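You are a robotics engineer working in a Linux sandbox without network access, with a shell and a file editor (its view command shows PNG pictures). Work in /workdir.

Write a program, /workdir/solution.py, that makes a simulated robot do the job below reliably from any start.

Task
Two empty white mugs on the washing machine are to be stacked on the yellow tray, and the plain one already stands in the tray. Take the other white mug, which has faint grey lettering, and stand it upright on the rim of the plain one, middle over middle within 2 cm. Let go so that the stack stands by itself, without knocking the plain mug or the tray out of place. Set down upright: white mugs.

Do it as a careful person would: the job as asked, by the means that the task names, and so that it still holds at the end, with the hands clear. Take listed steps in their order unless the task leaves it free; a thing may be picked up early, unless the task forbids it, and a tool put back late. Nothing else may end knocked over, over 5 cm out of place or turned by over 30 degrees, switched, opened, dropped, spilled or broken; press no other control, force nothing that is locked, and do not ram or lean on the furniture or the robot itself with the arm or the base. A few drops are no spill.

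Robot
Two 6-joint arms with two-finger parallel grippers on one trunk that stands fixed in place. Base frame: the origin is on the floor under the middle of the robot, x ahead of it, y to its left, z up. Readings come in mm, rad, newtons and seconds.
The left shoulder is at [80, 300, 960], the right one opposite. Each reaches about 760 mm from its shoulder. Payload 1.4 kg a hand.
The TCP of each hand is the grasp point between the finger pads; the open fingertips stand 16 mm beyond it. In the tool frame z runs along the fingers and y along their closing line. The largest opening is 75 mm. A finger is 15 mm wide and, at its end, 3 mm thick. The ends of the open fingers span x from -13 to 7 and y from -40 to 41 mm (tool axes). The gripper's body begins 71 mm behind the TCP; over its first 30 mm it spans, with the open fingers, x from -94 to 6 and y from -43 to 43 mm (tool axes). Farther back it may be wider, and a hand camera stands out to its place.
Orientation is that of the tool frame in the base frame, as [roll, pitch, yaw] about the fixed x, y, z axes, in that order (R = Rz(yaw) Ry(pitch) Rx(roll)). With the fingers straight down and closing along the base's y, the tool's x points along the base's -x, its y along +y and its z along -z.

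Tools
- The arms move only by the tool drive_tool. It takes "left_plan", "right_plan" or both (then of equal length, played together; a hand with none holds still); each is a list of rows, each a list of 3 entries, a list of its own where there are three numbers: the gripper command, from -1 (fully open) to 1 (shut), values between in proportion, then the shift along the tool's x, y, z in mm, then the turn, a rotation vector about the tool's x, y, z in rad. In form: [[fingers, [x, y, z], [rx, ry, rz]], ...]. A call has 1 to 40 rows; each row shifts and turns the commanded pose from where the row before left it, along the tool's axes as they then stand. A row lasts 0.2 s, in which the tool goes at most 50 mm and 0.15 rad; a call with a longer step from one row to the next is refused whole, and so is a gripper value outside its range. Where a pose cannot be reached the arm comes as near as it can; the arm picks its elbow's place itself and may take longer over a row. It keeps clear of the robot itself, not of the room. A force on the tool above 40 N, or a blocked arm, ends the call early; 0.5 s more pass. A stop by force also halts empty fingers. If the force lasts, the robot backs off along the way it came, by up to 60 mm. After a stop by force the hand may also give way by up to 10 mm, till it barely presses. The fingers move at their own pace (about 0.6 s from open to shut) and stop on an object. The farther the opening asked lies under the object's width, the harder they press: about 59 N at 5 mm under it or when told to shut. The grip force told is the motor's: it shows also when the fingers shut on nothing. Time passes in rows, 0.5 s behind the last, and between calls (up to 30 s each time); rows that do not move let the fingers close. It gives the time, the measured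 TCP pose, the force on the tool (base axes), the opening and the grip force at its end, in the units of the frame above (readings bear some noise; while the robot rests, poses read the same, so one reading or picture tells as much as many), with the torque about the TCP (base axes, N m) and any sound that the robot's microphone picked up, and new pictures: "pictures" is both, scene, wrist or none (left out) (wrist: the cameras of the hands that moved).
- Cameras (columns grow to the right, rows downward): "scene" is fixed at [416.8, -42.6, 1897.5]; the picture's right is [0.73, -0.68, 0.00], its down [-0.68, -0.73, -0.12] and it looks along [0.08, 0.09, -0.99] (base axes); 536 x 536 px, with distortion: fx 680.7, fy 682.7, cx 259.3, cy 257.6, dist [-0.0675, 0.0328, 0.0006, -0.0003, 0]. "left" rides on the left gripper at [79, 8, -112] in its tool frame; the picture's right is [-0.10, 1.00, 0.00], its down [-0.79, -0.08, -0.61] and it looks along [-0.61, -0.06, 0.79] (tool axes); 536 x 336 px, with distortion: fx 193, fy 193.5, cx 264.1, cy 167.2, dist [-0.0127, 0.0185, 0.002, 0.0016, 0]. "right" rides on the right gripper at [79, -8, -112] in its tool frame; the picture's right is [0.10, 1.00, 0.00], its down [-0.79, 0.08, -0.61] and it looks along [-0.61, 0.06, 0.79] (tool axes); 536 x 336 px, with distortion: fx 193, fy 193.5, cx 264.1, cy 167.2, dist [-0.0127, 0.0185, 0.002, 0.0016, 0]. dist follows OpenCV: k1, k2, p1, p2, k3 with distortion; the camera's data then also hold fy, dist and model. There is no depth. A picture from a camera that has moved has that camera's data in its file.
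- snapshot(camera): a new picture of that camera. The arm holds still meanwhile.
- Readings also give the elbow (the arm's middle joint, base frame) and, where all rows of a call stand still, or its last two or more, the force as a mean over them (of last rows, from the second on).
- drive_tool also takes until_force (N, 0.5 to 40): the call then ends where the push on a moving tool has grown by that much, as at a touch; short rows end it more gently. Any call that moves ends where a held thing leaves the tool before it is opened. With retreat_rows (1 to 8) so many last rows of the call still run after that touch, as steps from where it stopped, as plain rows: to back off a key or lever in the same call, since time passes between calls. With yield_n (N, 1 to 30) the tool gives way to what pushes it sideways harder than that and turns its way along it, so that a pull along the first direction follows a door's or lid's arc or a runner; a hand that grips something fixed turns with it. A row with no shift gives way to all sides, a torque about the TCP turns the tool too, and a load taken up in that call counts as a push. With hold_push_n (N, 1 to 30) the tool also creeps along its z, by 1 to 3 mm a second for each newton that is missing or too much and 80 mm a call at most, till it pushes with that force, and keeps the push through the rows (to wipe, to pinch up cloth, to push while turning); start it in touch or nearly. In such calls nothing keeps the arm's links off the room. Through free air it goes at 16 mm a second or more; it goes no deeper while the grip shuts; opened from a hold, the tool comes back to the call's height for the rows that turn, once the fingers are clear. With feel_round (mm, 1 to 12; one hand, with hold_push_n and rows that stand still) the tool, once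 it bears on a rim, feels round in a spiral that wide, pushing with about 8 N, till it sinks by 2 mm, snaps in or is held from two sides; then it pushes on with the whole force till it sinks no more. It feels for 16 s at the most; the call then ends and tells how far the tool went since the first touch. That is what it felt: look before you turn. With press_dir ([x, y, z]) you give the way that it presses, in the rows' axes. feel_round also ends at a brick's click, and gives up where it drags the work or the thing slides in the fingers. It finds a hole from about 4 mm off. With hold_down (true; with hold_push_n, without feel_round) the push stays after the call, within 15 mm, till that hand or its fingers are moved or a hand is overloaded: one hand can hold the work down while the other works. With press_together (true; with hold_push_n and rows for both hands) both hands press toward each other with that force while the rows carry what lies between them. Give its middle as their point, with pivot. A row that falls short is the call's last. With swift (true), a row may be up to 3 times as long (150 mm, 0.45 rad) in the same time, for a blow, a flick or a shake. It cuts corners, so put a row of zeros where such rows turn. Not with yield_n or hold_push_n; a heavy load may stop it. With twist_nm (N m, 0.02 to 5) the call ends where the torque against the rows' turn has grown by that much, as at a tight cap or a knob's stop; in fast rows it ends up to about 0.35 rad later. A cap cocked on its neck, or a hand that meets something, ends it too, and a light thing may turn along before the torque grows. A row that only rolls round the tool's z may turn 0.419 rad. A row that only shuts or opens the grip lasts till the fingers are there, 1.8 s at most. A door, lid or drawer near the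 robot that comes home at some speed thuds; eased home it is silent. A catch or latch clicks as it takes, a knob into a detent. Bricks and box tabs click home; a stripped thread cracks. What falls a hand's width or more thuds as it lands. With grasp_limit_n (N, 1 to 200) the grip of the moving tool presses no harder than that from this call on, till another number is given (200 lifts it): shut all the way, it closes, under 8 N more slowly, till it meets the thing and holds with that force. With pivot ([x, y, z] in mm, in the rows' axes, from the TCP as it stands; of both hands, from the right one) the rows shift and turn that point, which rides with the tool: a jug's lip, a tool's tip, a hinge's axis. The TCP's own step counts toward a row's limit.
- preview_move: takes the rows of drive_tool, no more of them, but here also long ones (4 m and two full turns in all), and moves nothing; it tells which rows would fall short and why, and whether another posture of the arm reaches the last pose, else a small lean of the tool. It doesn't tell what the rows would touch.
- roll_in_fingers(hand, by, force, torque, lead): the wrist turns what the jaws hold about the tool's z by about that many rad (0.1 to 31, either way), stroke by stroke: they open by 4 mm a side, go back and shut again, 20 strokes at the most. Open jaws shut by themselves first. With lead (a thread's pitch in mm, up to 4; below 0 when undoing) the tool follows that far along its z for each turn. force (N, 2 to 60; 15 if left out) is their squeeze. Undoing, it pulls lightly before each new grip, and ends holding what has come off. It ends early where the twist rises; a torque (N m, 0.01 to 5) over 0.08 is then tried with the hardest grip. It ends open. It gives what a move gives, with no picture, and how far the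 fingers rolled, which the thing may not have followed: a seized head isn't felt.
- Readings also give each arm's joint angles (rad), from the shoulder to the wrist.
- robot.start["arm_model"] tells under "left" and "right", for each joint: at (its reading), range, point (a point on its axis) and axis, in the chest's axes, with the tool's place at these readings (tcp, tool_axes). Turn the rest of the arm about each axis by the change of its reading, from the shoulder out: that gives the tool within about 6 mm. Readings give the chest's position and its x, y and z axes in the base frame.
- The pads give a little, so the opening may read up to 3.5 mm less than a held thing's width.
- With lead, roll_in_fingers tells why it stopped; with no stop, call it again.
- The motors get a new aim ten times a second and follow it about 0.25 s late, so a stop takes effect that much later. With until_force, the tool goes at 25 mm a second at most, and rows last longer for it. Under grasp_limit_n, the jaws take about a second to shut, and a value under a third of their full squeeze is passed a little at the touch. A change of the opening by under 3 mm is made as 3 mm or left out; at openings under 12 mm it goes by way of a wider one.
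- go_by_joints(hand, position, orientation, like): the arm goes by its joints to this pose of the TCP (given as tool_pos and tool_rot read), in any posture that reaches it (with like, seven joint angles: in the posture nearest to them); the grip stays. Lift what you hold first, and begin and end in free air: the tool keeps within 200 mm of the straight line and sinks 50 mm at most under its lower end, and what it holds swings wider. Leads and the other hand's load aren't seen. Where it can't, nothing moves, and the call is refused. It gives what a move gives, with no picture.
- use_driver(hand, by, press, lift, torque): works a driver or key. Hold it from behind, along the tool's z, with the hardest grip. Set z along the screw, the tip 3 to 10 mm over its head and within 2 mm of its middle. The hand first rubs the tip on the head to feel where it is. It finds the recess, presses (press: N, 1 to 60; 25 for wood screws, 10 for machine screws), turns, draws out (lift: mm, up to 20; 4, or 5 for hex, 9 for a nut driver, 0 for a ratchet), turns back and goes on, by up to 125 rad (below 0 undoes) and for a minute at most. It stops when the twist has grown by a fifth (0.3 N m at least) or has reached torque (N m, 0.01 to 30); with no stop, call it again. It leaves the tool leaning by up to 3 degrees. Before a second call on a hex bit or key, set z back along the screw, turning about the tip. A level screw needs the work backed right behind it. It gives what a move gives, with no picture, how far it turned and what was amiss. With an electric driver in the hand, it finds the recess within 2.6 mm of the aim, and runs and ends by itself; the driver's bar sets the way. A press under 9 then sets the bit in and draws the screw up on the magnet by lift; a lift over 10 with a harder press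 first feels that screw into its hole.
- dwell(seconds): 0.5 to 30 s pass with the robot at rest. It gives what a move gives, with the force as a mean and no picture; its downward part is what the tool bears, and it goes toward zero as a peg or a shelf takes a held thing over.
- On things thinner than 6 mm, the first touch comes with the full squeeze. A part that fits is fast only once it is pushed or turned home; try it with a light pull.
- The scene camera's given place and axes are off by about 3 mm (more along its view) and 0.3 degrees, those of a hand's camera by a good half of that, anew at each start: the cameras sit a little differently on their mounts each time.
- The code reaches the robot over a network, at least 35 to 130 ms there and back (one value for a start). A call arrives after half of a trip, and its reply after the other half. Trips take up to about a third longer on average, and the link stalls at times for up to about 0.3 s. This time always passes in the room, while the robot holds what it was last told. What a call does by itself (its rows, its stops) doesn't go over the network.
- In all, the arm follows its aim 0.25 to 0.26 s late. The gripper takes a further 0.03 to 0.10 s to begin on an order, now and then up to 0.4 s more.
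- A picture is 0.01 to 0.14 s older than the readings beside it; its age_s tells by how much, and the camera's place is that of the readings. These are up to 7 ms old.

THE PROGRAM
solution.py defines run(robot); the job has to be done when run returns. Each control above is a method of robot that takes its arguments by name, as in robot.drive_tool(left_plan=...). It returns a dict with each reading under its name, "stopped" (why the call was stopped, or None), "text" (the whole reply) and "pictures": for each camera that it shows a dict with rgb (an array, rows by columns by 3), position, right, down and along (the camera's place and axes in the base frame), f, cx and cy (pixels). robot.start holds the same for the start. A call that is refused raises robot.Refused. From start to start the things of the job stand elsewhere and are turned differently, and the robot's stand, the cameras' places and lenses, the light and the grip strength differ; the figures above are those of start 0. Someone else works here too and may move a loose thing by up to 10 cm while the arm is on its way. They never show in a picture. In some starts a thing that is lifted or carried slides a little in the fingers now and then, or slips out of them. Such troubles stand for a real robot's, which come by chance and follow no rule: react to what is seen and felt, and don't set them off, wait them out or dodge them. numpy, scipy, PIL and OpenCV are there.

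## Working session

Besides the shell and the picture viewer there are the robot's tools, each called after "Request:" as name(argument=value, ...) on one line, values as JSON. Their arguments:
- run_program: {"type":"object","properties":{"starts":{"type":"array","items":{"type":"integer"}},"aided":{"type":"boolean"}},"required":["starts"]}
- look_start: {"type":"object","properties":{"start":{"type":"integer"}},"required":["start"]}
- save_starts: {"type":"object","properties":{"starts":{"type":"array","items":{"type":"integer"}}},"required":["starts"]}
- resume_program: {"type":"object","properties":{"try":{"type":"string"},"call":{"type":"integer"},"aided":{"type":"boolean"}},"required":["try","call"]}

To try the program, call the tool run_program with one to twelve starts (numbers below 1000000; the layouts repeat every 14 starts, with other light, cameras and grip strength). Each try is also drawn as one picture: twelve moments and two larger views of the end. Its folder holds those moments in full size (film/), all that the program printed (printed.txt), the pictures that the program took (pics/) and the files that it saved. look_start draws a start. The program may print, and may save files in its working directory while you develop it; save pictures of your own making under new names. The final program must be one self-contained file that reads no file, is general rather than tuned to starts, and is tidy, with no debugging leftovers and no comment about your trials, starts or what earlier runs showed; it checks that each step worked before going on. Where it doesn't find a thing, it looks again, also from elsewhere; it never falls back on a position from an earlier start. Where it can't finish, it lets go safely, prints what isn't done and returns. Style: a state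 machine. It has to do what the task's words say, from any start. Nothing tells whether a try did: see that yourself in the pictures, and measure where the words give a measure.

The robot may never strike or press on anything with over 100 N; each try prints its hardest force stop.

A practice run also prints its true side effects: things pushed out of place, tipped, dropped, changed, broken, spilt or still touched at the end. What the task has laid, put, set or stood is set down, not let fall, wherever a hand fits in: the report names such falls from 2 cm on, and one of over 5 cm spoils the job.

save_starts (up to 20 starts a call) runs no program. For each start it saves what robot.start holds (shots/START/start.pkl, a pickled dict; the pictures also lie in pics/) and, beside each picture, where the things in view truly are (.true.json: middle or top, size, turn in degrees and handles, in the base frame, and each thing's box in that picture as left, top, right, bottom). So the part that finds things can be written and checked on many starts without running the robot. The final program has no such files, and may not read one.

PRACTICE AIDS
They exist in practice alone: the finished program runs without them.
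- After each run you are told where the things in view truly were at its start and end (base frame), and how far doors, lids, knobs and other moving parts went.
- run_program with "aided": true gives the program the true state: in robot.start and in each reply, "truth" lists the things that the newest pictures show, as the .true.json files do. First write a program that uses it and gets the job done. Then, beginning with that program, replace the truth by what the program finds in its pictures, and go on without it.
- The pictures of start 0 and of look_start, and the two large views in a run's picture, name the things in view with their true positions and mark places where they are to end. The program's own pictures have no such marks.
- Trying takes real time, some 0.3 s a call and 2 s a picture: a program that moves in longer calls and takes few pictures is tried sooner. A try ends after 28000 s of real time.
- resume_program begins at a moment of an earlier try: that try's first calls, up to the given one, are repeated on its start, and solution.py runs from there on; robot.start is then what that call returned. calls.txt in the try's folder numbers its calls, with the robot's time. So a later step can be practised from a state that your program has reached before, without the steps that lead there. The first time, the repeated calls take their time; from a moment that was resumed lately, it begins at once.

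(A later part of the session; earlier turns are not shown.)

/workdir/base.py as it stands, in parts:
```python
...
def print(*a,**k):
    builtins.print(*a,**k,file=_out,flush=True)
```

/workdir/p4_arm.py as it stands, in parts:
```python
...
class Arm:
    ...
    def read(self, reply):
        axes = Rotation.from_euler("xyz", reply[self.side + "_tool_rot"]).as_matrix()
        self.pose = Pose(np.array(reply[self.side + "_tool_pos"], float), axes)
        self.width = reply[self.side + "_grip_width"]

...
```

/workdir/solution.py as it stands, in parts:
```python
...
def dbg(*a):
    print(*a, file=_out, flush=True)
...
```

```bash
cd /workdir && cat p5_plan.py p6_job.py
```

```text
# ---------------------------------------------------------------- planning

# side +1: the hand is left of the mug; pick and place are the hand's azimuths.
Grip = namedtuple("Grip", "arm side pitch pick place cost")
PITCHES = np.array([56, 50, 46, 42, 39, 36, 33, 30]) * DEG
PINCH_CHORD = 39.0  # a finger that spans more of the round wall wedges the mug out
PINCH_OPENING = 44.0
CLEARANCE = 30.0
SPARE_PITCH = 7 * DEG  # reach kept in hand for righting a mug that has slid


def pinch_pose(mug, azimuth, side, pitch, chord=PINCH_CHORD):
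    """The tool's pose for pinching a mug's wall where the wall runs along azimuth."""
    ahead = 16 * np.cos(pitch) + 7.5 * np.sin(pitch)
    depth = np.clip((chord - ahead - 7 / np.sin(pitch)) * np.tan(pitch), 3.5, 20.0)
    behind = depth / np.tan(pitch) + 7 / np.sin(pitch)
    place = (0.5 * (behind - ahead) * heading(azimuth) - depth * UP
             + side * 0.5 * (MUG_RADIUS + MUG_BORE - 2) * heading(azimuth + np.pi / 2))
    return Pose(mug.rim, turn_between(UP, mug.axis)).then(Pose(place, slanted(azimuth, pitch)))


class Planner(namedtuple("Planner", "arms scene plain handle failed")):
    """Chooses the next move of a mug whose handle points along handle; failed lists the grips that went wrong."""

    def next_move(self, mug):
        """The goal and the grip for it (None if there is none).

        The goal is the plain mug's rim, or a place on the worktop from which that is better reached.
        """
        stack = upright(self.plain.foot, STACK_Z)
        direct = self.best_grip(mug, stack, SPARE_PITCH)
        if direct and direct.pitch > 35 * DEG and not self.failures(direct.arm, direct.side):
            return stack, direct
        onward = [(self.best_grip(spot, stack, SPARE_PITCH), spot) for spot in self.free_spots(mug)]
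        better = [(grip.cost, spot) for grip, spot in onward if grip and (not direct or grip.cost < direct.cost - 4)]
        for _, spot in sorted(better, key=lambda entry: entry[0]):
            grip = self.best_grip(mug, spot, 0)
            if grip:
                return spot, grip
        return stack, direct or self.best_grip(mug, stack, 0)

    def failures(self, arm, side):
        return sum(grip.arm is arm and grip.side == side for grip in self.failed)

    def best_grip(self, mug, goal, spare):
        """The best way to take the mug to goal with one hand, or None.

        Steep pinches hold best. Beyond that, the scene camera should see the mug at goal.
        """
        over_goal = upright(goal.foot, goal.foot[2] + CLEARANCE)
        pixels = draw(self.scene, over_goal, outline(over_goal, self.scene.eye))[0]
        grips = []
        for arm, side, pitch in product(self.arms, (1, -1), PITCHES):
            picks = [(azimuth, skew) for azimuth, skew in self.azimuths(arm, mug, side, pitch, 0)
                     if abs(wrap(azimuth + side * np.pi / 2 - self.handle)) > 52 * DEG]
            places = self.azimuths(arm, goal, side, pitch, spare) if picks else []
            for place, place_skew in places:
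                hand = arm.solids(pinch_pose(over_goal, place, side, pitch), 7)
                hidden = max(0.55 - self.scene.without(hand).shows(pixels).mean(), 0)
                for pick, pick_skew in picks:
                    cost = (0.08 * (pick_skew + place_skew) - pitch) / DEG + 60 * hidden + 2 * self.failures(arm, side)
                    grips.append(Grip(arm, side, pitch, pick, place, cost))
        return min(grips, key=lambda grip: grip.cost, default=None)

    def azimuths(self, arm, mug, side, pitch, spare):
        """The azimuths from which the arm reaches a mug clear of the plain one, each with its skew from the arm."""
        straight = azimuth_of(mug.foot - arm.base) + side * MUG_RADIUS / apart(mug.foot, arm.base)
        for skew in np.array([0, -10, 10, -20, 20, -30, 30]) * DEG:
            pose = pinch_pose(mug, straight + skew, side, pitch)
            steeper = pinch_pose(mug, straight + skew, side, pitch + spare)
            parts = np.array([pose.place, pose.outward(arm.camera)])
            clear = (parts[:, 2] > STACK_Z + 40) | (apart(parts, self.plain.foot) > HANDLE_REACH + 20)
            if clear.all() and arm.slack(steeper.shifted((CLEARANCE + 5) * UP)) >= 12:
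                yield straight + skew, abs(skew)

    def free_spots(self, mug):
        """Places on bare worktop to which the mug can go on a straight way toward the tray's middle or near side."""
        tone = tone_against(self.scene, mug)
        footprint = np.r_[(MUG_RADIUS + 26) * circle(24), (HANDLE_REACH + 12) * heading(self.handle) + 10 * circle(4)]
        for toward in (self.plain.foot, self.plain.foot - np.array([80.0, 0, 0])):
            for distance in np.arange(40, apart(mug.foot, toward), 20):
                spot = upright(mug.foot + distance * heading(azimuth_of(toward - mug.foot)), WORKTOP_Z)
                points = np.r_[spot.foot + footprint, spot.foot + footprint[:24] + (TRAY_EDGE_Z - WORKTOP_Z) * UP]
                colours = self.scene.sample(tone, self.scene.project(points))
                if np.any(np.ptp(colours, axis=1) > 0.3 * colours.mean(axis=1) + 0.05):
                    break
                yield spot


# ----------------------------------------------------------------- the job

WORK_MIDDLE = np.array([520.0, 0.0, 0.0])
WIDEST_PINCH = 7.8  # a wider one lies too deep on the round wall
WELL_STACKED = 13.0  # the largest offset that is left as it is
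MAX_SETBACKS = 8
SAG_OUT, SAG_DOWN, SAG_PITCH = 11.0, 21.0, 4 * DEG  # how the hand gives way under a mug


class Job:
    """The state machine: each state does one step, checks it and returns the next state.

    Mugs and goals are kept as the scene camera places them. The arm's readings differ from
    that by `bias` and `lean_fix`, which are measured anew wherever both are at hand.
    """

    def __init__(self, robot):
        self.robot = robot
        self.arms = [Arm(robot, "left"), Arm(robot, "right")]
        self.scene = None          # the view of the last survey
        self.plain = None          # the mug in the tray
        self.lettered = None       # the mug to be moved, where it was last seen
        self.home = None           # where it last stood on the worktop
        self.handle = None
        self.goal = None
        self.grip = None
        self.chord = PINCH_CHORD
        self.failed = []           # the grips that went wrong with the mug where it stands now
        self.held = None           # the lettered mug in the tool's frame, while it is pinched
        self.bias = np.zeros(3)
        self.lean_fix = np.eye(3)
        self.plain_hidden = False  # the plain mug is in place but can't be seen under the held one
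        self.reseats = 0
        self.moves = 0
        self.setbacks = []

    def run(self):
        state = self.clear_view
        while state is not None:
            dbg("STATE", state.__name__)
            try:
                state = state()
            except Halted as reason:
                state = self.setback(f"the arm halted ({reason})")

    @property
    def arm(self):
        return self.grip.arm

    @property
    def stacking(self):
        return self.goal.foot[2] == STACK_Z

    @property
    def holding(self):
        return self.held is not None and self.arm.opening == 0 and self.arm.width > 1

    def setback(self, trouble):
        """Note what went wrong and choose the state that makes a fresh try possible."""
        print("Setback:", trouble)
        dbg("SETBACK", trouble)
        self.setbacks.append(trouble)
        self.failed += [self.grip] if self.grip else []
        if len(self.setbacks) > MAX_SETBACKS + 2:
            return self.give_up
        if self.holding:
            return self.put_back
        return self.withdraw if self.grip else self.clear_view

    # Seeing.

    def look(self, camera):
        reply = self.robot.snapshot(camera=camera)
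        dbg_pic(self, camera, reply)
        return View(reply["pictures"][camera])

    def look_from_above(self):
        solids = [solid + self.bias for arm in self.arms for solid in arm.solids(arm.pose, arm.width)]
        return self.look("scene").without(solids)

    def identify(self, view, mugs):
        """Tell the mug in the tray from the other one; either may be missing."""
        in_tray = [mug for mug in mugs if tray_round(view, mug) > 0.3]
        if self.plain is None:
            plain = max(in_tray, key=lambda mug: tray_round(view, mug), default=None)
        else:
            plain = min(in_tray, key=lambda mug: apart(mug.foot, self.plain.foot), default=None)
        return plain, next((mug for mug in mugs if mug is not plain), None)

    def see_standing(self, expected):
        """The standing mug as the working hand's camera and the arm's readings place it, or None."""
        view = self.look(self.arm.side)
        return track_near(view, [swung(view, expected, np.array(shift)) for shift in product((0, -46, 46), repeat=2)])

    def held_well(self):
        """Measure anew how the mug lies in the fingers, and whether it is still deep enough in them."""
        tool = self.arm.pose
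        guesses = [self.held.carried(tool).turned(tool.place, turn(angle * DEG * tool.axes[:, 1]))
                   for angle in (0, -9, 9, -18, 18)]
        mug = track_near(self.look(self.arm.side), guesses)
        if mug is None:
            return False
        self.held = mug.carried(self.arm.pose.inverse())
        self.lettered = self.held_in_scene()
        dbg("   held", slanted(0, self.grip.pitch) @ self.held.rim, np.degrees(slanted(0, self.grip.pitch) @ self.held.axis)[:2], "depth %.1f" % (self.held.rim @ self.held.axis))
        return self.held.rim @ self.held.axis > 0 and self.arm.width > 2

    def held_in_scene(self):
        mug = self.held.carried(self.arm.pose)
        return Mug(mug.foot + self.bias, self.lean_fix @ mug.axis)

    def see_held_from_above(self, scene, reach, lean):
        """Correct the arm's readings by where the scene camera sees the held mug."""
        expected = self.held_in_scene()
        fit = track(scene, expected, reach, (15, 15, 1), lean, (-lean, 0, lean))
        dbg_fit("above", fit, expected)
        if fit.match < GOOD_MATCH:
            return False
        self.lettered = fit.mug
        self.bias[:2] += (fit.mug.foot - expected.foot)[:2]
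        self.lean_fix = turn_between(expected.axis, fit.mug.axis) @ self.lean_fix
        dbg("   off goal", fit.mug.foot - self.goal.foot, "bias", self.bias)
        return True

    def see_plain_below(self, scene):
        """Fit the plain mug by what shows of it under the lettered one."""
        fit = track(scene.without([mug_solid(self.lettered, 3)]), self.plain, 6, (10, 10, 0.3), 0.002)
        dbg_fit("below", fit, self.plain)
        if fit.match < FAIR_MATCH:
            return False
        self.plain = fit.mug
        self.goal = upright(self.plain.foot, STACK_Z)
        return True

    # Moving with the mug.

    def pose_for(self, foot, azimuth):
        """The tool's pose that holds the mug with its foot at foot, as upright as reach allows."""
        slack = 6 if apart(foot, self.plain.foot) < MUG_RADIUS else 20
        axes = slanted(azimuth, self.grip.pitch)
        axes = turn_between(self.lean_fix @ axes @ self.held.axis, UP) @ axes
        for tilt in np.arange(16) * DEG:
            tilted = turn(-tilt * heading(azimuth + np.pi / 2)) @ axes
            pose = Pose(foot + MUG_RADIUS * tilt * UP - self.bias - tilted @ self.held.foot, tilted)
            if self.arm.slack(pose) >= slack:
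                break
        return self.arm.within_reach(pose, slack)

    def touch_down(self, seat):
        """Sink in small steps toward the pose seat till the mug bears on something; False if it doesn't.

        The mug bears when the tool no longer follows its aim and the hand droops less than while it sank.
        """
        arm = self.arm
        step, friction = 3.0, 13.0
        lost, hanging = -friction, arm.droop - DEG
        for _ in range(int((arm.pose.place[2] - seat.place[2] + 70) / step)):
            height = arm.pose.place[2]
            arm.drive(arm.aim_for(Pose(np.r_[seat.place[:2], height], seat.axes)).shifted(-step * UP), pace=6)
            sunk = height - arm.pose.place[2]
            lost += step - sunk
            if sunk > 0.7 * step:
                lost, hanging = 0.0, arm.droop
            dbg("   lost %.1f gap %.1f" % (lost, arm.pose.place[2] - seat.place[2]))
            if lost > 19 or (lost > 9 and arm.droop < hanging - 1.2 * DEG):
                return True
            if arm.pose.place[2] < seat.place[2] - 30:
                break
        return False

    def back_off(self):
        """Open the fingers if they pinch anything, and draw them up and back from the mug."""
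        arm = self.arm
        self.held = None
        if 1 < arm.width < PINCH_OPENING - 4:
            arm.set_opening(PINCH_OPENING)
        rise = min(self.lettered.rim[2] - self.bias[2] + 62 - arm.pose.place[2], 85)
        if rise > 0 and apart(arm.pose.place, arm.rest.place) > 50:
            azimuth, pitch = azimuth_of(arm.pose.axes[:, 2]), np.arcsin(-arm.pose.axes[2, 2])
            out = arm.pose.shifted(0.65 * rise * UP - 10 * heading(azimuth))
            clear = Pose(arm.pose.place + rise * UP - 50 * heading(azimuth), slanted(azimuth, min(pitch, 42 * DEG)))
            arm.move(arm.within_reach(out), arm.within_reach(clear), pace=15)

    # States.

    def clear_view(self):
        for arm in self.arms:
            arm.move(arm.pose.shifted(max(arm.rest.place[2] - 50 - arm.pose.place[2], 0) * UP), arm.rest, pace=40)
        return self.survey

    def survey(self):
        """Find the mugs from above: side by side, or stacked."""
        self.bias, self.lean_fix = np.zeros(3), np.eye(3)
        scene = self.scene = self.look_from_above()
        plain, lettered = self.identify(scene, find_standing(scene, WORKTOP_Z, WORK_MIDDLE, 420))
        dbg("   survey", plain and plain.foot, lettered and lettered.foot)
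        if self.moves and (plain is None or lettered is None):
            on_top = find_standing(scene, STACK_Z, self.plain.foot, 130)
            if on_top:
                self.lettered = on_top[0]
                return self.inspect
        if plain is None or lettered is None:
            return self.look_around
        if self.failed and apart(lettered.foot, self.lettered.foot) > 25:
            self.failed = []
        guess = upright(plain.foot, TRAY_FLOOR_Z)
        self.plain = refine(scene, guess, guess, (20, 20, 0.3), 0.002).mug
        self.lettered = lettered
        self.handle = handle_direction(scene, lettered)
        return self.plan

    def look_around(self):
        """Look for both mugs with the hands' cameras."""
        for arm in self.arms:
            toward = azimuth_of(WORK_MIDDLE - arm.rest.place)
            arm.move(Pose(arm.rest.place + 70 * UP + 50 * heading(toward), slanted(toward, 45 * DEG)))
            view = self.look(arm.side).without(arm.solids(arm.pose, arm.width)[:1])
            arm.move(arm.rest)
            plain, lettered = self.identify(view, find_standing(view, WORKTOP_Z, WORK_MIDDLE, 300, 20, 0.08))
            dbg("   around", plain and plain.foot, lettered and lettered.foot)
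            if plain is not None and lettered is not None:
                self.plain = upright(plain.foot, TRAY_FLOOR_Z)
                self.lettered = upright(lettered.foot, WORKTOP_Z)
                self.handle = handle_direction(view, lettered)
                return self.plan
        return self.setback("the two mugs were not both found standing")

    def inspect(self):
        """Measure the stack."""
        top = refine(self.scene, self.lettered, self.lettered, (20, 20, 0.3), 0.05)
        under = self.scene.without([mug_solid(top.mug, 3)])
        below = track(under, upright(top.mug.foot, TRAY_FLOOR_Z), 28, (30, 30, 0.3), 0.002)
        dbg_fit("top", top, self.lettered)
        dbg_fit("below", below, self.plain)
        if below.match > GOOD_MATCH:
            self.plain = below.mug
        offset = apart(top.mug.foot, self.plain.foot)
        if offset <= WELL_STACKED and top.mug.tilt < 4 * DEG:
            print(f"Done: the mug stands on the plain one, {offset:.0f} mm from its middle.")
            dbg("DONE", offset)
            return None
        self.setbacks.append(f"the mug stands {offset:.0f} mm off the plain one's middle, "
                             f"tilted by {top.mug.tilt / DEG:.0f} degrees")
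        print("Setback:", self.setbacks[-1])
        self.lettered = top.mug
        self.handle = handle_direction(self.scene, top.mug)
        return self.plan

    def plan(self):
        if len(self.setbacks) > MAX_SETBACKS or self.moves > MAX_SETBACKS:
            return self.give_up
        if self.home is None or (self.lettered.foot[2] < TRAY_EDGE_Z and tray_round(self.scene, self.lettered) < 0.3):
            self.home = self.lettered
        planner = Planner(self.arms, self.scene, self.plain, self.handle, self.failed)
        self.goal, self.grip = planner.next_move(self.lettered)
        self.chord = PINCH_CHORD
        if self.grip is None:
            return self.setback("no hand reaches both mugs")
        dbg("   plan", "handle %.0f" % np.degrees(self.handle), self.goal.foot, self.arm.side, self.grip.side, np.degrees(self.grip[2:5]))
        return self.approach

    def approach(self):
        """Bring the open hand to where its camera sees the mug from close by."""
        arm, grip = self.arm, self.grip
        pinch = pinch_pose(self.lettered, grip.pick, grip.side, grip.pitch)
        viewpoint = arm.within_reach(pinch.shifted(82 * UP - 48 * heading(grip.pick)))
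        arm.opening = PINCH_OPENING
        arm.move(arm.pose.shifted(25 * UP), arm.within_reach(viewpoint.shifted(35 * UP)), viewpoint, pace=40)
        mug = self.see_standing(self.lettered)
        if mug is None or apart(mug.foot, self.lettered.foot) > 32 + 150 * mug.tilt:
            return self.setback("the hand's camera did not find the mug where it had been seen")
        self.relate(mug)
        return self.straddle

    def relate(self, mug):
        """Take the difference between the scene camera and the arm from the standing mug as the hand sees it."""
        self.bias = self.lettered.foot - mug.foot
        self.lean_fix = turn_between(mug.axis, self.lettered.axis)

    def straddle(self):
        """Lower one finger inside the mug's wall and one outside it, looking on the way."""
        arm, grip = self.arm, self.grip
        mug = Mug(self.lettered.foot - self.bias, self.lean_fix.T @ self.lettered.axis)
        for height, tolerance in ((48, 0), (12, 0), (0, 2.5), (0, 3), (0, 4)):
            pose = pinch_pose(mug, grip.pick, grip.side, grip.pitch, self.chord)
            pose = pose.shifted(height * (mug.axis - 0.25 * heading(grip.pick)))
            arm.move(pose, pace=6 + 0.3 * height)
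            arm.settle(pose, 4 if height else 1.5)
            before, mug = mug, self.see_standing(mug)
            if mug is None or apart(mug.foot, before.foot) > 15:
                return self.setback("the mug was lost from its place as the fingers came down")
            miss = arm.pose.place - pinch_pose(mug, grip.pick, grip.side, grip.pitch, self.chord).place
            dbg("   straddle miss", miss)
            if abs(miss @ mug.axis) < tolerance and np.linalg.norm(miss) < 2 * tolerance:
                self.relate(mug)
                dbg("   bias", self.bias, np.degrees(mug.axis[:2]))
                self.held = mug.carried(arm.pose.inverse())
                return self.pinch
        return self.setback("the fingers did not come to lie about the mug's wall")

    def pinch(self):
        """Shut the fingers on the wall; if they lie too deep, try again higher up."""
        arm = self.arm
        arm.set_opening(0.0)
        if arm.width > WIDEST_PINCH and self.chord > PINCH_CHORD - 6:
            self.chord -= min(2.5 * (arm.width - WIDEST_PINCH) + 3, 6)
            dbg("   REPINCH", arm.width, self.chord)
            self.held = None
            arm.set_opening(PINCH_OPENING)
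            return self.straddle
        if arm.width > 11 or not self.held_well():
            self.back_off()
            return self.setback("the fingers did not close well on the mug's wall")
        return self.lift

    def lift(self):
        """Take up the mug's weight, against the arm's sag, and raise it."""
        arm = self.arm
        self.moves += 1
        self.plain_hidden, self.reseats = False, 0
        outward = heading(azimuth_of(arm.aim.place - arm.base))
        loaded = Pose(arm.aim.place + SAG_OUT * outward + SAG_DOWN * UP,
                      turn(SAG_PITCH * np.cross(outward, UP)) @ arm.aim.axes)
        arm.drive(arm.within_reach(loaded, 3), arm.within_reach(loaded.shifted(55 * UP - 8 * outward), 6), pace=12)
        if not self.held_well():
            return self.setback("the mug slid too far in the fingers as it was lifted")
        return self.carry

    def carry(self):
        """Rise to the height of travel and bring the mug over its goal."""
        arm, grip = self.arm, self.grip
        here = self.held_in_scene().foot
        height = max(here[2], self.goal.foot[2] + CLEARANCE + 4)
        if height > here[2] + 10:
            arm.move(self.pose_for(upright(here, height).foot, grip.pick), pace=20)
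            if not self.held_well():
                return self.setback("the mug slid too far in the fingers as it was raised")
        arm.move(self.pose_for(upright(self.goal.foot, height).foot, grip.place), pace=25)
        return self.align

    def align(self):
        """Hold the mug upright just over its goal, as the scene camera sees both."""
        for attempt in range(6):
            held_well = self.held_well()
            scene = self.look_from_above()
            seen = held_well and self.see_held_from_above(scene, 12 if attempt else 32, 0.06)
            if self.stacking:
                if not seen:
                    return self.setback("the mug was not seen to lie well in the fingers")
                if not self.see_plain_below(scene) and not self.plain_hidden:
                    return self.find_plain
            offset = apart(self.lettered.foot, self.goal.foot)
            close = offset < 6 and self.lettered.tilt < (2 + attempt) * DEG if self.stacking else offset < 12
            if not seen or (attempt and close):
                return self.lower
            self.arm.move(self.pose_for(self.goal.foot + 22 * UP, self.grip.place), pace=12)
        return self.setback("the mug could not be held over the plain one") if self.stacking else self.lower

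    def find_plain(self):
        """Take the mug aside and look for the plain one anew."""
        grip = self.grip
        aside = 95 * grip.side * heading(grip.place + np.pi / 2) - 55 * heading(grip.place)
        self.arm.move(self.pose_for(self.goal.foot + (CLEARANCE + 8) * UP, grip.place),
                      self.pose_for(self.goal.foot + (CLEARANCE + 8) * UP + aside, grip.place), pace=25)
        scene = self.look_from_above().without([mug_solid(self.held_in_scene(), 8)])
        plain = self.identify(scene, find_standing(scene, TRAY_FLOOR_Z, self.plain.foot, 180))[0]
        if plain is None or not self.held_well():
            return self.setback("the plain mug is no longer where it was seen")
        self.plain, self.goal, self.plain_hidden = plain, upright(plain.foot, STACK_Z), True
        return self.carry

    def lower(self):
        """Set the mug down by touch; on the plain mug, see that it sits over the middle."""
        if not self.touch_down(self.pose_for(self.goal.foot, self.grip.place)):
            return self.setback("the mug met nothing where it was to be set down")
        if not self.stacking:
            return self.release
        held_well = self.held_well()
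        gap = self.held_in_scene().foot[2] - STACK_Z
        dbg("   contact gap %.1f" % gap)
        if held_well and abs(gap) < 16:
            self.bias[2] -= gap
            scene = self.look_from_above()
            if self.see_held_from_above(scene, 12, 0.015):
                self.see_plain_below(scene)
                if apart(self.lettered.foot, self.goal.foot) < 9:
                    return self.release
        self.reseats += 1
        if self.reseats > 3:
            return self.setback("the mug could not be seated on the plain one's middle")
        self.arm.drive(self.arm.within_reach(self.arm.aim.shifted(55 * UP), 3), pace=8)
        return self.align

    def release(self):
        self.arm.set_opening(PINCH_OPENING)
        if self.arm.width < PINCH_OPENING - 8:
            return self.setback("the fingers did not open")
        self.lettered = self.goal
        return self.withdraw

    def put_back(self):
        """Take the mug to where it last stood on the worktop, to be gripped anew."""
        arm = self.arm
        here = self.held_in_scene().foot
        if apart(here, self.home.foot) > MUG_RADIUS and apart(here, self.plain.foot) < 150:
            here = upright(here, max(here[2], STACK_Z + CLEARANCE + 15)).foot
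            arm.move(self.pose_for(here, self.grip.place), pace=12)
        self.goal, self.grip = upright(self.home.foot, WORKTOP_Z), self.grip._replace(place=self.grip.pick)
        low = WORKTOP_Z + CLEARANCE + 10
        arm.move(self.pose_for(upright(self.goal.foot, max(here[2], low)).foot, self.grip.place),
                 self.pose_for(upright(self.goal.foot, low).foot, self.grip.place), pace=20)
        return self.align

    def withdraw(self):
        self.back_off()
        self.arm.opening = PINCH_OPENING
        self.arm.move(self.arm.rest, pace=35)
        return self.survey

    def give_up(self):
        try:
            if self.holding:
                self.touch_down(self.arm.pose.shifted((WORKTOP_Z - self.held_in_scene().foot[2]) * UP))
                self.lettered = self.held_in_scene()
            if self.grip:
                self.back_off()
                self.arm.move(self.arm.rest, pace=35)
        except Halted as reason:
            print(f"The arm halted on its way clear ({reason}).")
        print("Not done: the lettered mug does not stand on the middle of the plain one.",
              f"Last setback: {self.setbacks[-1]}." if self.setbacks else "")
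        return None


def run(robot):
    Job(robot).run()
```

```bash
cd /workdir && cat p0_dbg.py p9_dbg.py sm.py devlib.py x2.py && cat kin.py | head -60
```

```text
import pickle as _pk, sys as _sys
np.set_printoptions(precision=1, suppress=True, linewidth=200)
_out = open('out.txt', 'w'); _LOG = []; _TR = [None]
def dbg(*a):
    print(*a, file=_out, flush=True)
def dbg_move(arm, r, aim):
    az = azimuth_of(arm.pose.place - arm.base); B = slanted(az, 0)[:, ::-1] * [1, 1, -1]
    dbg('   mv', arm.side[0], r['t'], arm.pose.place, 'lag', (aim.place - arm.pose.place) @ B, np.degrees(rotvec(aim.axes @ arm.pose.axes.T)) @ B,
        'F', np.array(r[arm.side + '_force']) @ B, 'w', arm.width, 'slack %.0f' % arm.slack(aim), r['stopped'] or '',
        [l for l in r['text'].split('\n') if not l.startswith(('t:', 'left_', 'right_', 'chest', 'left joints', 'right joints')) and l != r['stopped']] or '')
def dbg_pic(job, cam, r):
    st = _sys._getframe(1)
    while st.f_back.f_code.co_name != 'run': st = st.f_back
    _LOG.append(dict(cam=cam, pic=r['pictures'][cam], truth=r.get('truth'), state=st.f_code.co_name, fits=[],
                     arms={a.side: (tuple(a.pose), a.width) for a in job.arms}, bias=job.bias.copy()))
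    s = ''
    for t in r.get('truth') or []:
        if 'mug' in t['name']:
            a = np.radians(t['yaw'] - 90)
            s += ' %s [%.0f %.0f %.0f] yaw %.0f tilt %.0f' % (t['name'][:5], t['centre'][0] - 17 * np.cos(a), t['centre'][1] - 17 * np.sin(a), t['centre'][2] - 48.3, t['yaw'] - 90, t['tilt'])
    dbg('   pic', len(_LOG) - 1, cam, s)
def dbg_fit(tag, fit, exp):
    _LOG[-1]['fits'].append((tag, tuple(fit.mug), tuple(exp), fit.match, fit.seen))
    dbg('   fit', tag, fit.mug.foot, 'd', fit.mug.foot - exp.foot, 'lean', np.degrees(fit.mug.axis[:2]), 'match %.2f seen %.2f' % (fit.match, fit.seen))

_run = run
def run(robot):
    try:
        _run(robot)
    finally:
        _pk.dump(_LOG, open('log.pkl', 'wb'))
import sys,re,glob
for d in sorted(glob.glob('runs/%s*'%sys.argv[1])):
    L=open(d+'/out.txt').read().split('\n');o=[]
    for l in L:
        l=re.sub(r'\s+',' ',l).strip()
        if l.startswith('STATE'): o.append(l[6:])
        elif l.startswith(('SETBACK','DONE','plan','contact','REPINCH','bias')): o.append('<'+l[:110].replace('straddle ','')+'>')
    pics=[l for l in L if l.startswith('   pic') and 'wrapp' in l]
    print(d[5:],' '.join(o),'\n    END',pics[-1][3:] if pics else '')
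import pickle,json,cv2,numpy as np,glob,time
from mont import mont
np.set_printoptions(precision=1,suppress=True,linewidth=200)
def load(*files):
    g={}
    exec('\n'.join(open(f).read() for f in files),g); return g
def tmug(things,name,g):
    t=[t for t in things if t['name']==name]
    if not t: return None
    t=t[0];a=np.radians(t['yaw']-90)
    return g['Mug'](np.array([t['centre'][0]-17*np.cos(a),t['centre'][1]-17*np.sin(a),t['centre'][2]-48.3]),g['UP'])
def overlay(g,view,mugs,z=4,size=None,flip=False):
    im=cv2.resize(view.rgb[:,:,::-1],None,fx=z,fy=z,interpolation=cv2.INTER_CUBIC)
    h=cv2.resize(view.hidden,None,fx=z,fy=z,interpolation=cv2.INTER_NEAREST)>0
    im[h]=(im[h]*0.75+[50,0,0]).astype(np.uint8)
    P=[]
    for m,col in zip(mugs,[(0,255,0),(0,0,255),(255,255,0),(255,0,255)]):
        sh=g['outline'](m,view.eye);px,n=g['draw'](view,m,sh);P.append(px)
        for p,nn in zip(px,n):
            q=(p+.5)*z-.5
            cv2.circle(im,(int(q[0]),int(q[1])),1 if z<4 else 2,col,-1)
    if size:
        c=(P[0].min(0)+P[0].max(0))/2*z
        im=cv2.getRectSubPix(im,(size[0]*z,size[1]*z),tuple(map(float,c)))
    return im[::-1,::-1].copy() if flip else im

_Job = Job
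class Job(_Job):
    fired = False
    def carry(self):
        if not self.fired:
            self.fired = True
            self.held_well()
            self.arm.set_opening(PINCH_OPENING)
            return self.setback('forced drop')
        return super().carry()
import numpy as np, pickle
from scipy.spatial.transform import Rotation as Rot
from scipy.optimize import least_squares
J=[0,1,3,4,5,6]
class Arm:
    def __init__(s,start,side):
        m=start['arm_model'][side]
        s.at=np.array(m['at'])[J]; s.rng=np.array(m['range'])[J]
        s.pt=np.array(m['point'])[J]+np.array(start['chest position']); s.ax=np.array(m['axis'])[J]
        s.ax/=np.linalg.norm(s.ax,axis=1)[:,None]
        s.tcp=np.array(m['tcp'])+np.array(start['chest position']); s.R=np.array(m['tool_axes']).T
    def fk(s,q):
        R=np.eye(3);t=np.zeros(3)
        Rs=Rot.from_rotvec(s.ax*(q-s.at)[:,None]).as_matrix()
        for i in range(6):
            t=t+R@(s.pt[i]-Rs[i]@s.pt[i]); R=R@Rs[i]
        return R@s.tcp+t,R@s.R
    def ik(s,p,R,q0=None):
        def f(q):
            a,b=s.fk(q); return np.r_[a-p,200*Rot.from_matrix(R.T@b).as_rotvec()]
        r=least_squares(f,s.at if q0 is None else q0,bounds=s.rng.T)
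        return r.x,np.linalg.norm(r.fun)
def tool(az,pitch):
    z=np.array([np.cos(az)*np.cos(pitch),np.sin(az)*np.cos(pitch),-np.sin(pitch)])
    y=np.array([-np.sin(az),np.cos(az),0]); return np.c_[np.cross(y,z),y,z]
```

```bash
cd /workdir && cat > clean.sh <<'EOF'
#!/bin/bash
# final build: no logging
cat p1_head.py p2_vision.py p3_find.py p4_arm.py p5_plan.py p6_job.py | grep -v -E '^\s*dbg[a-z_]*\(' > solution.py
python3 -c "import ast,sys; ast.parse(open('solution.py').read()); print('ok')"
grep -n dbg solution.py; wc -l solution.py
EOF
chmod +x clean.sh && ./clean.sh && python3 -m pyflakes solution.py 2>&1 | head
```

```text
ok
1101 solution.py
python3.13: No module named pyflakes
```

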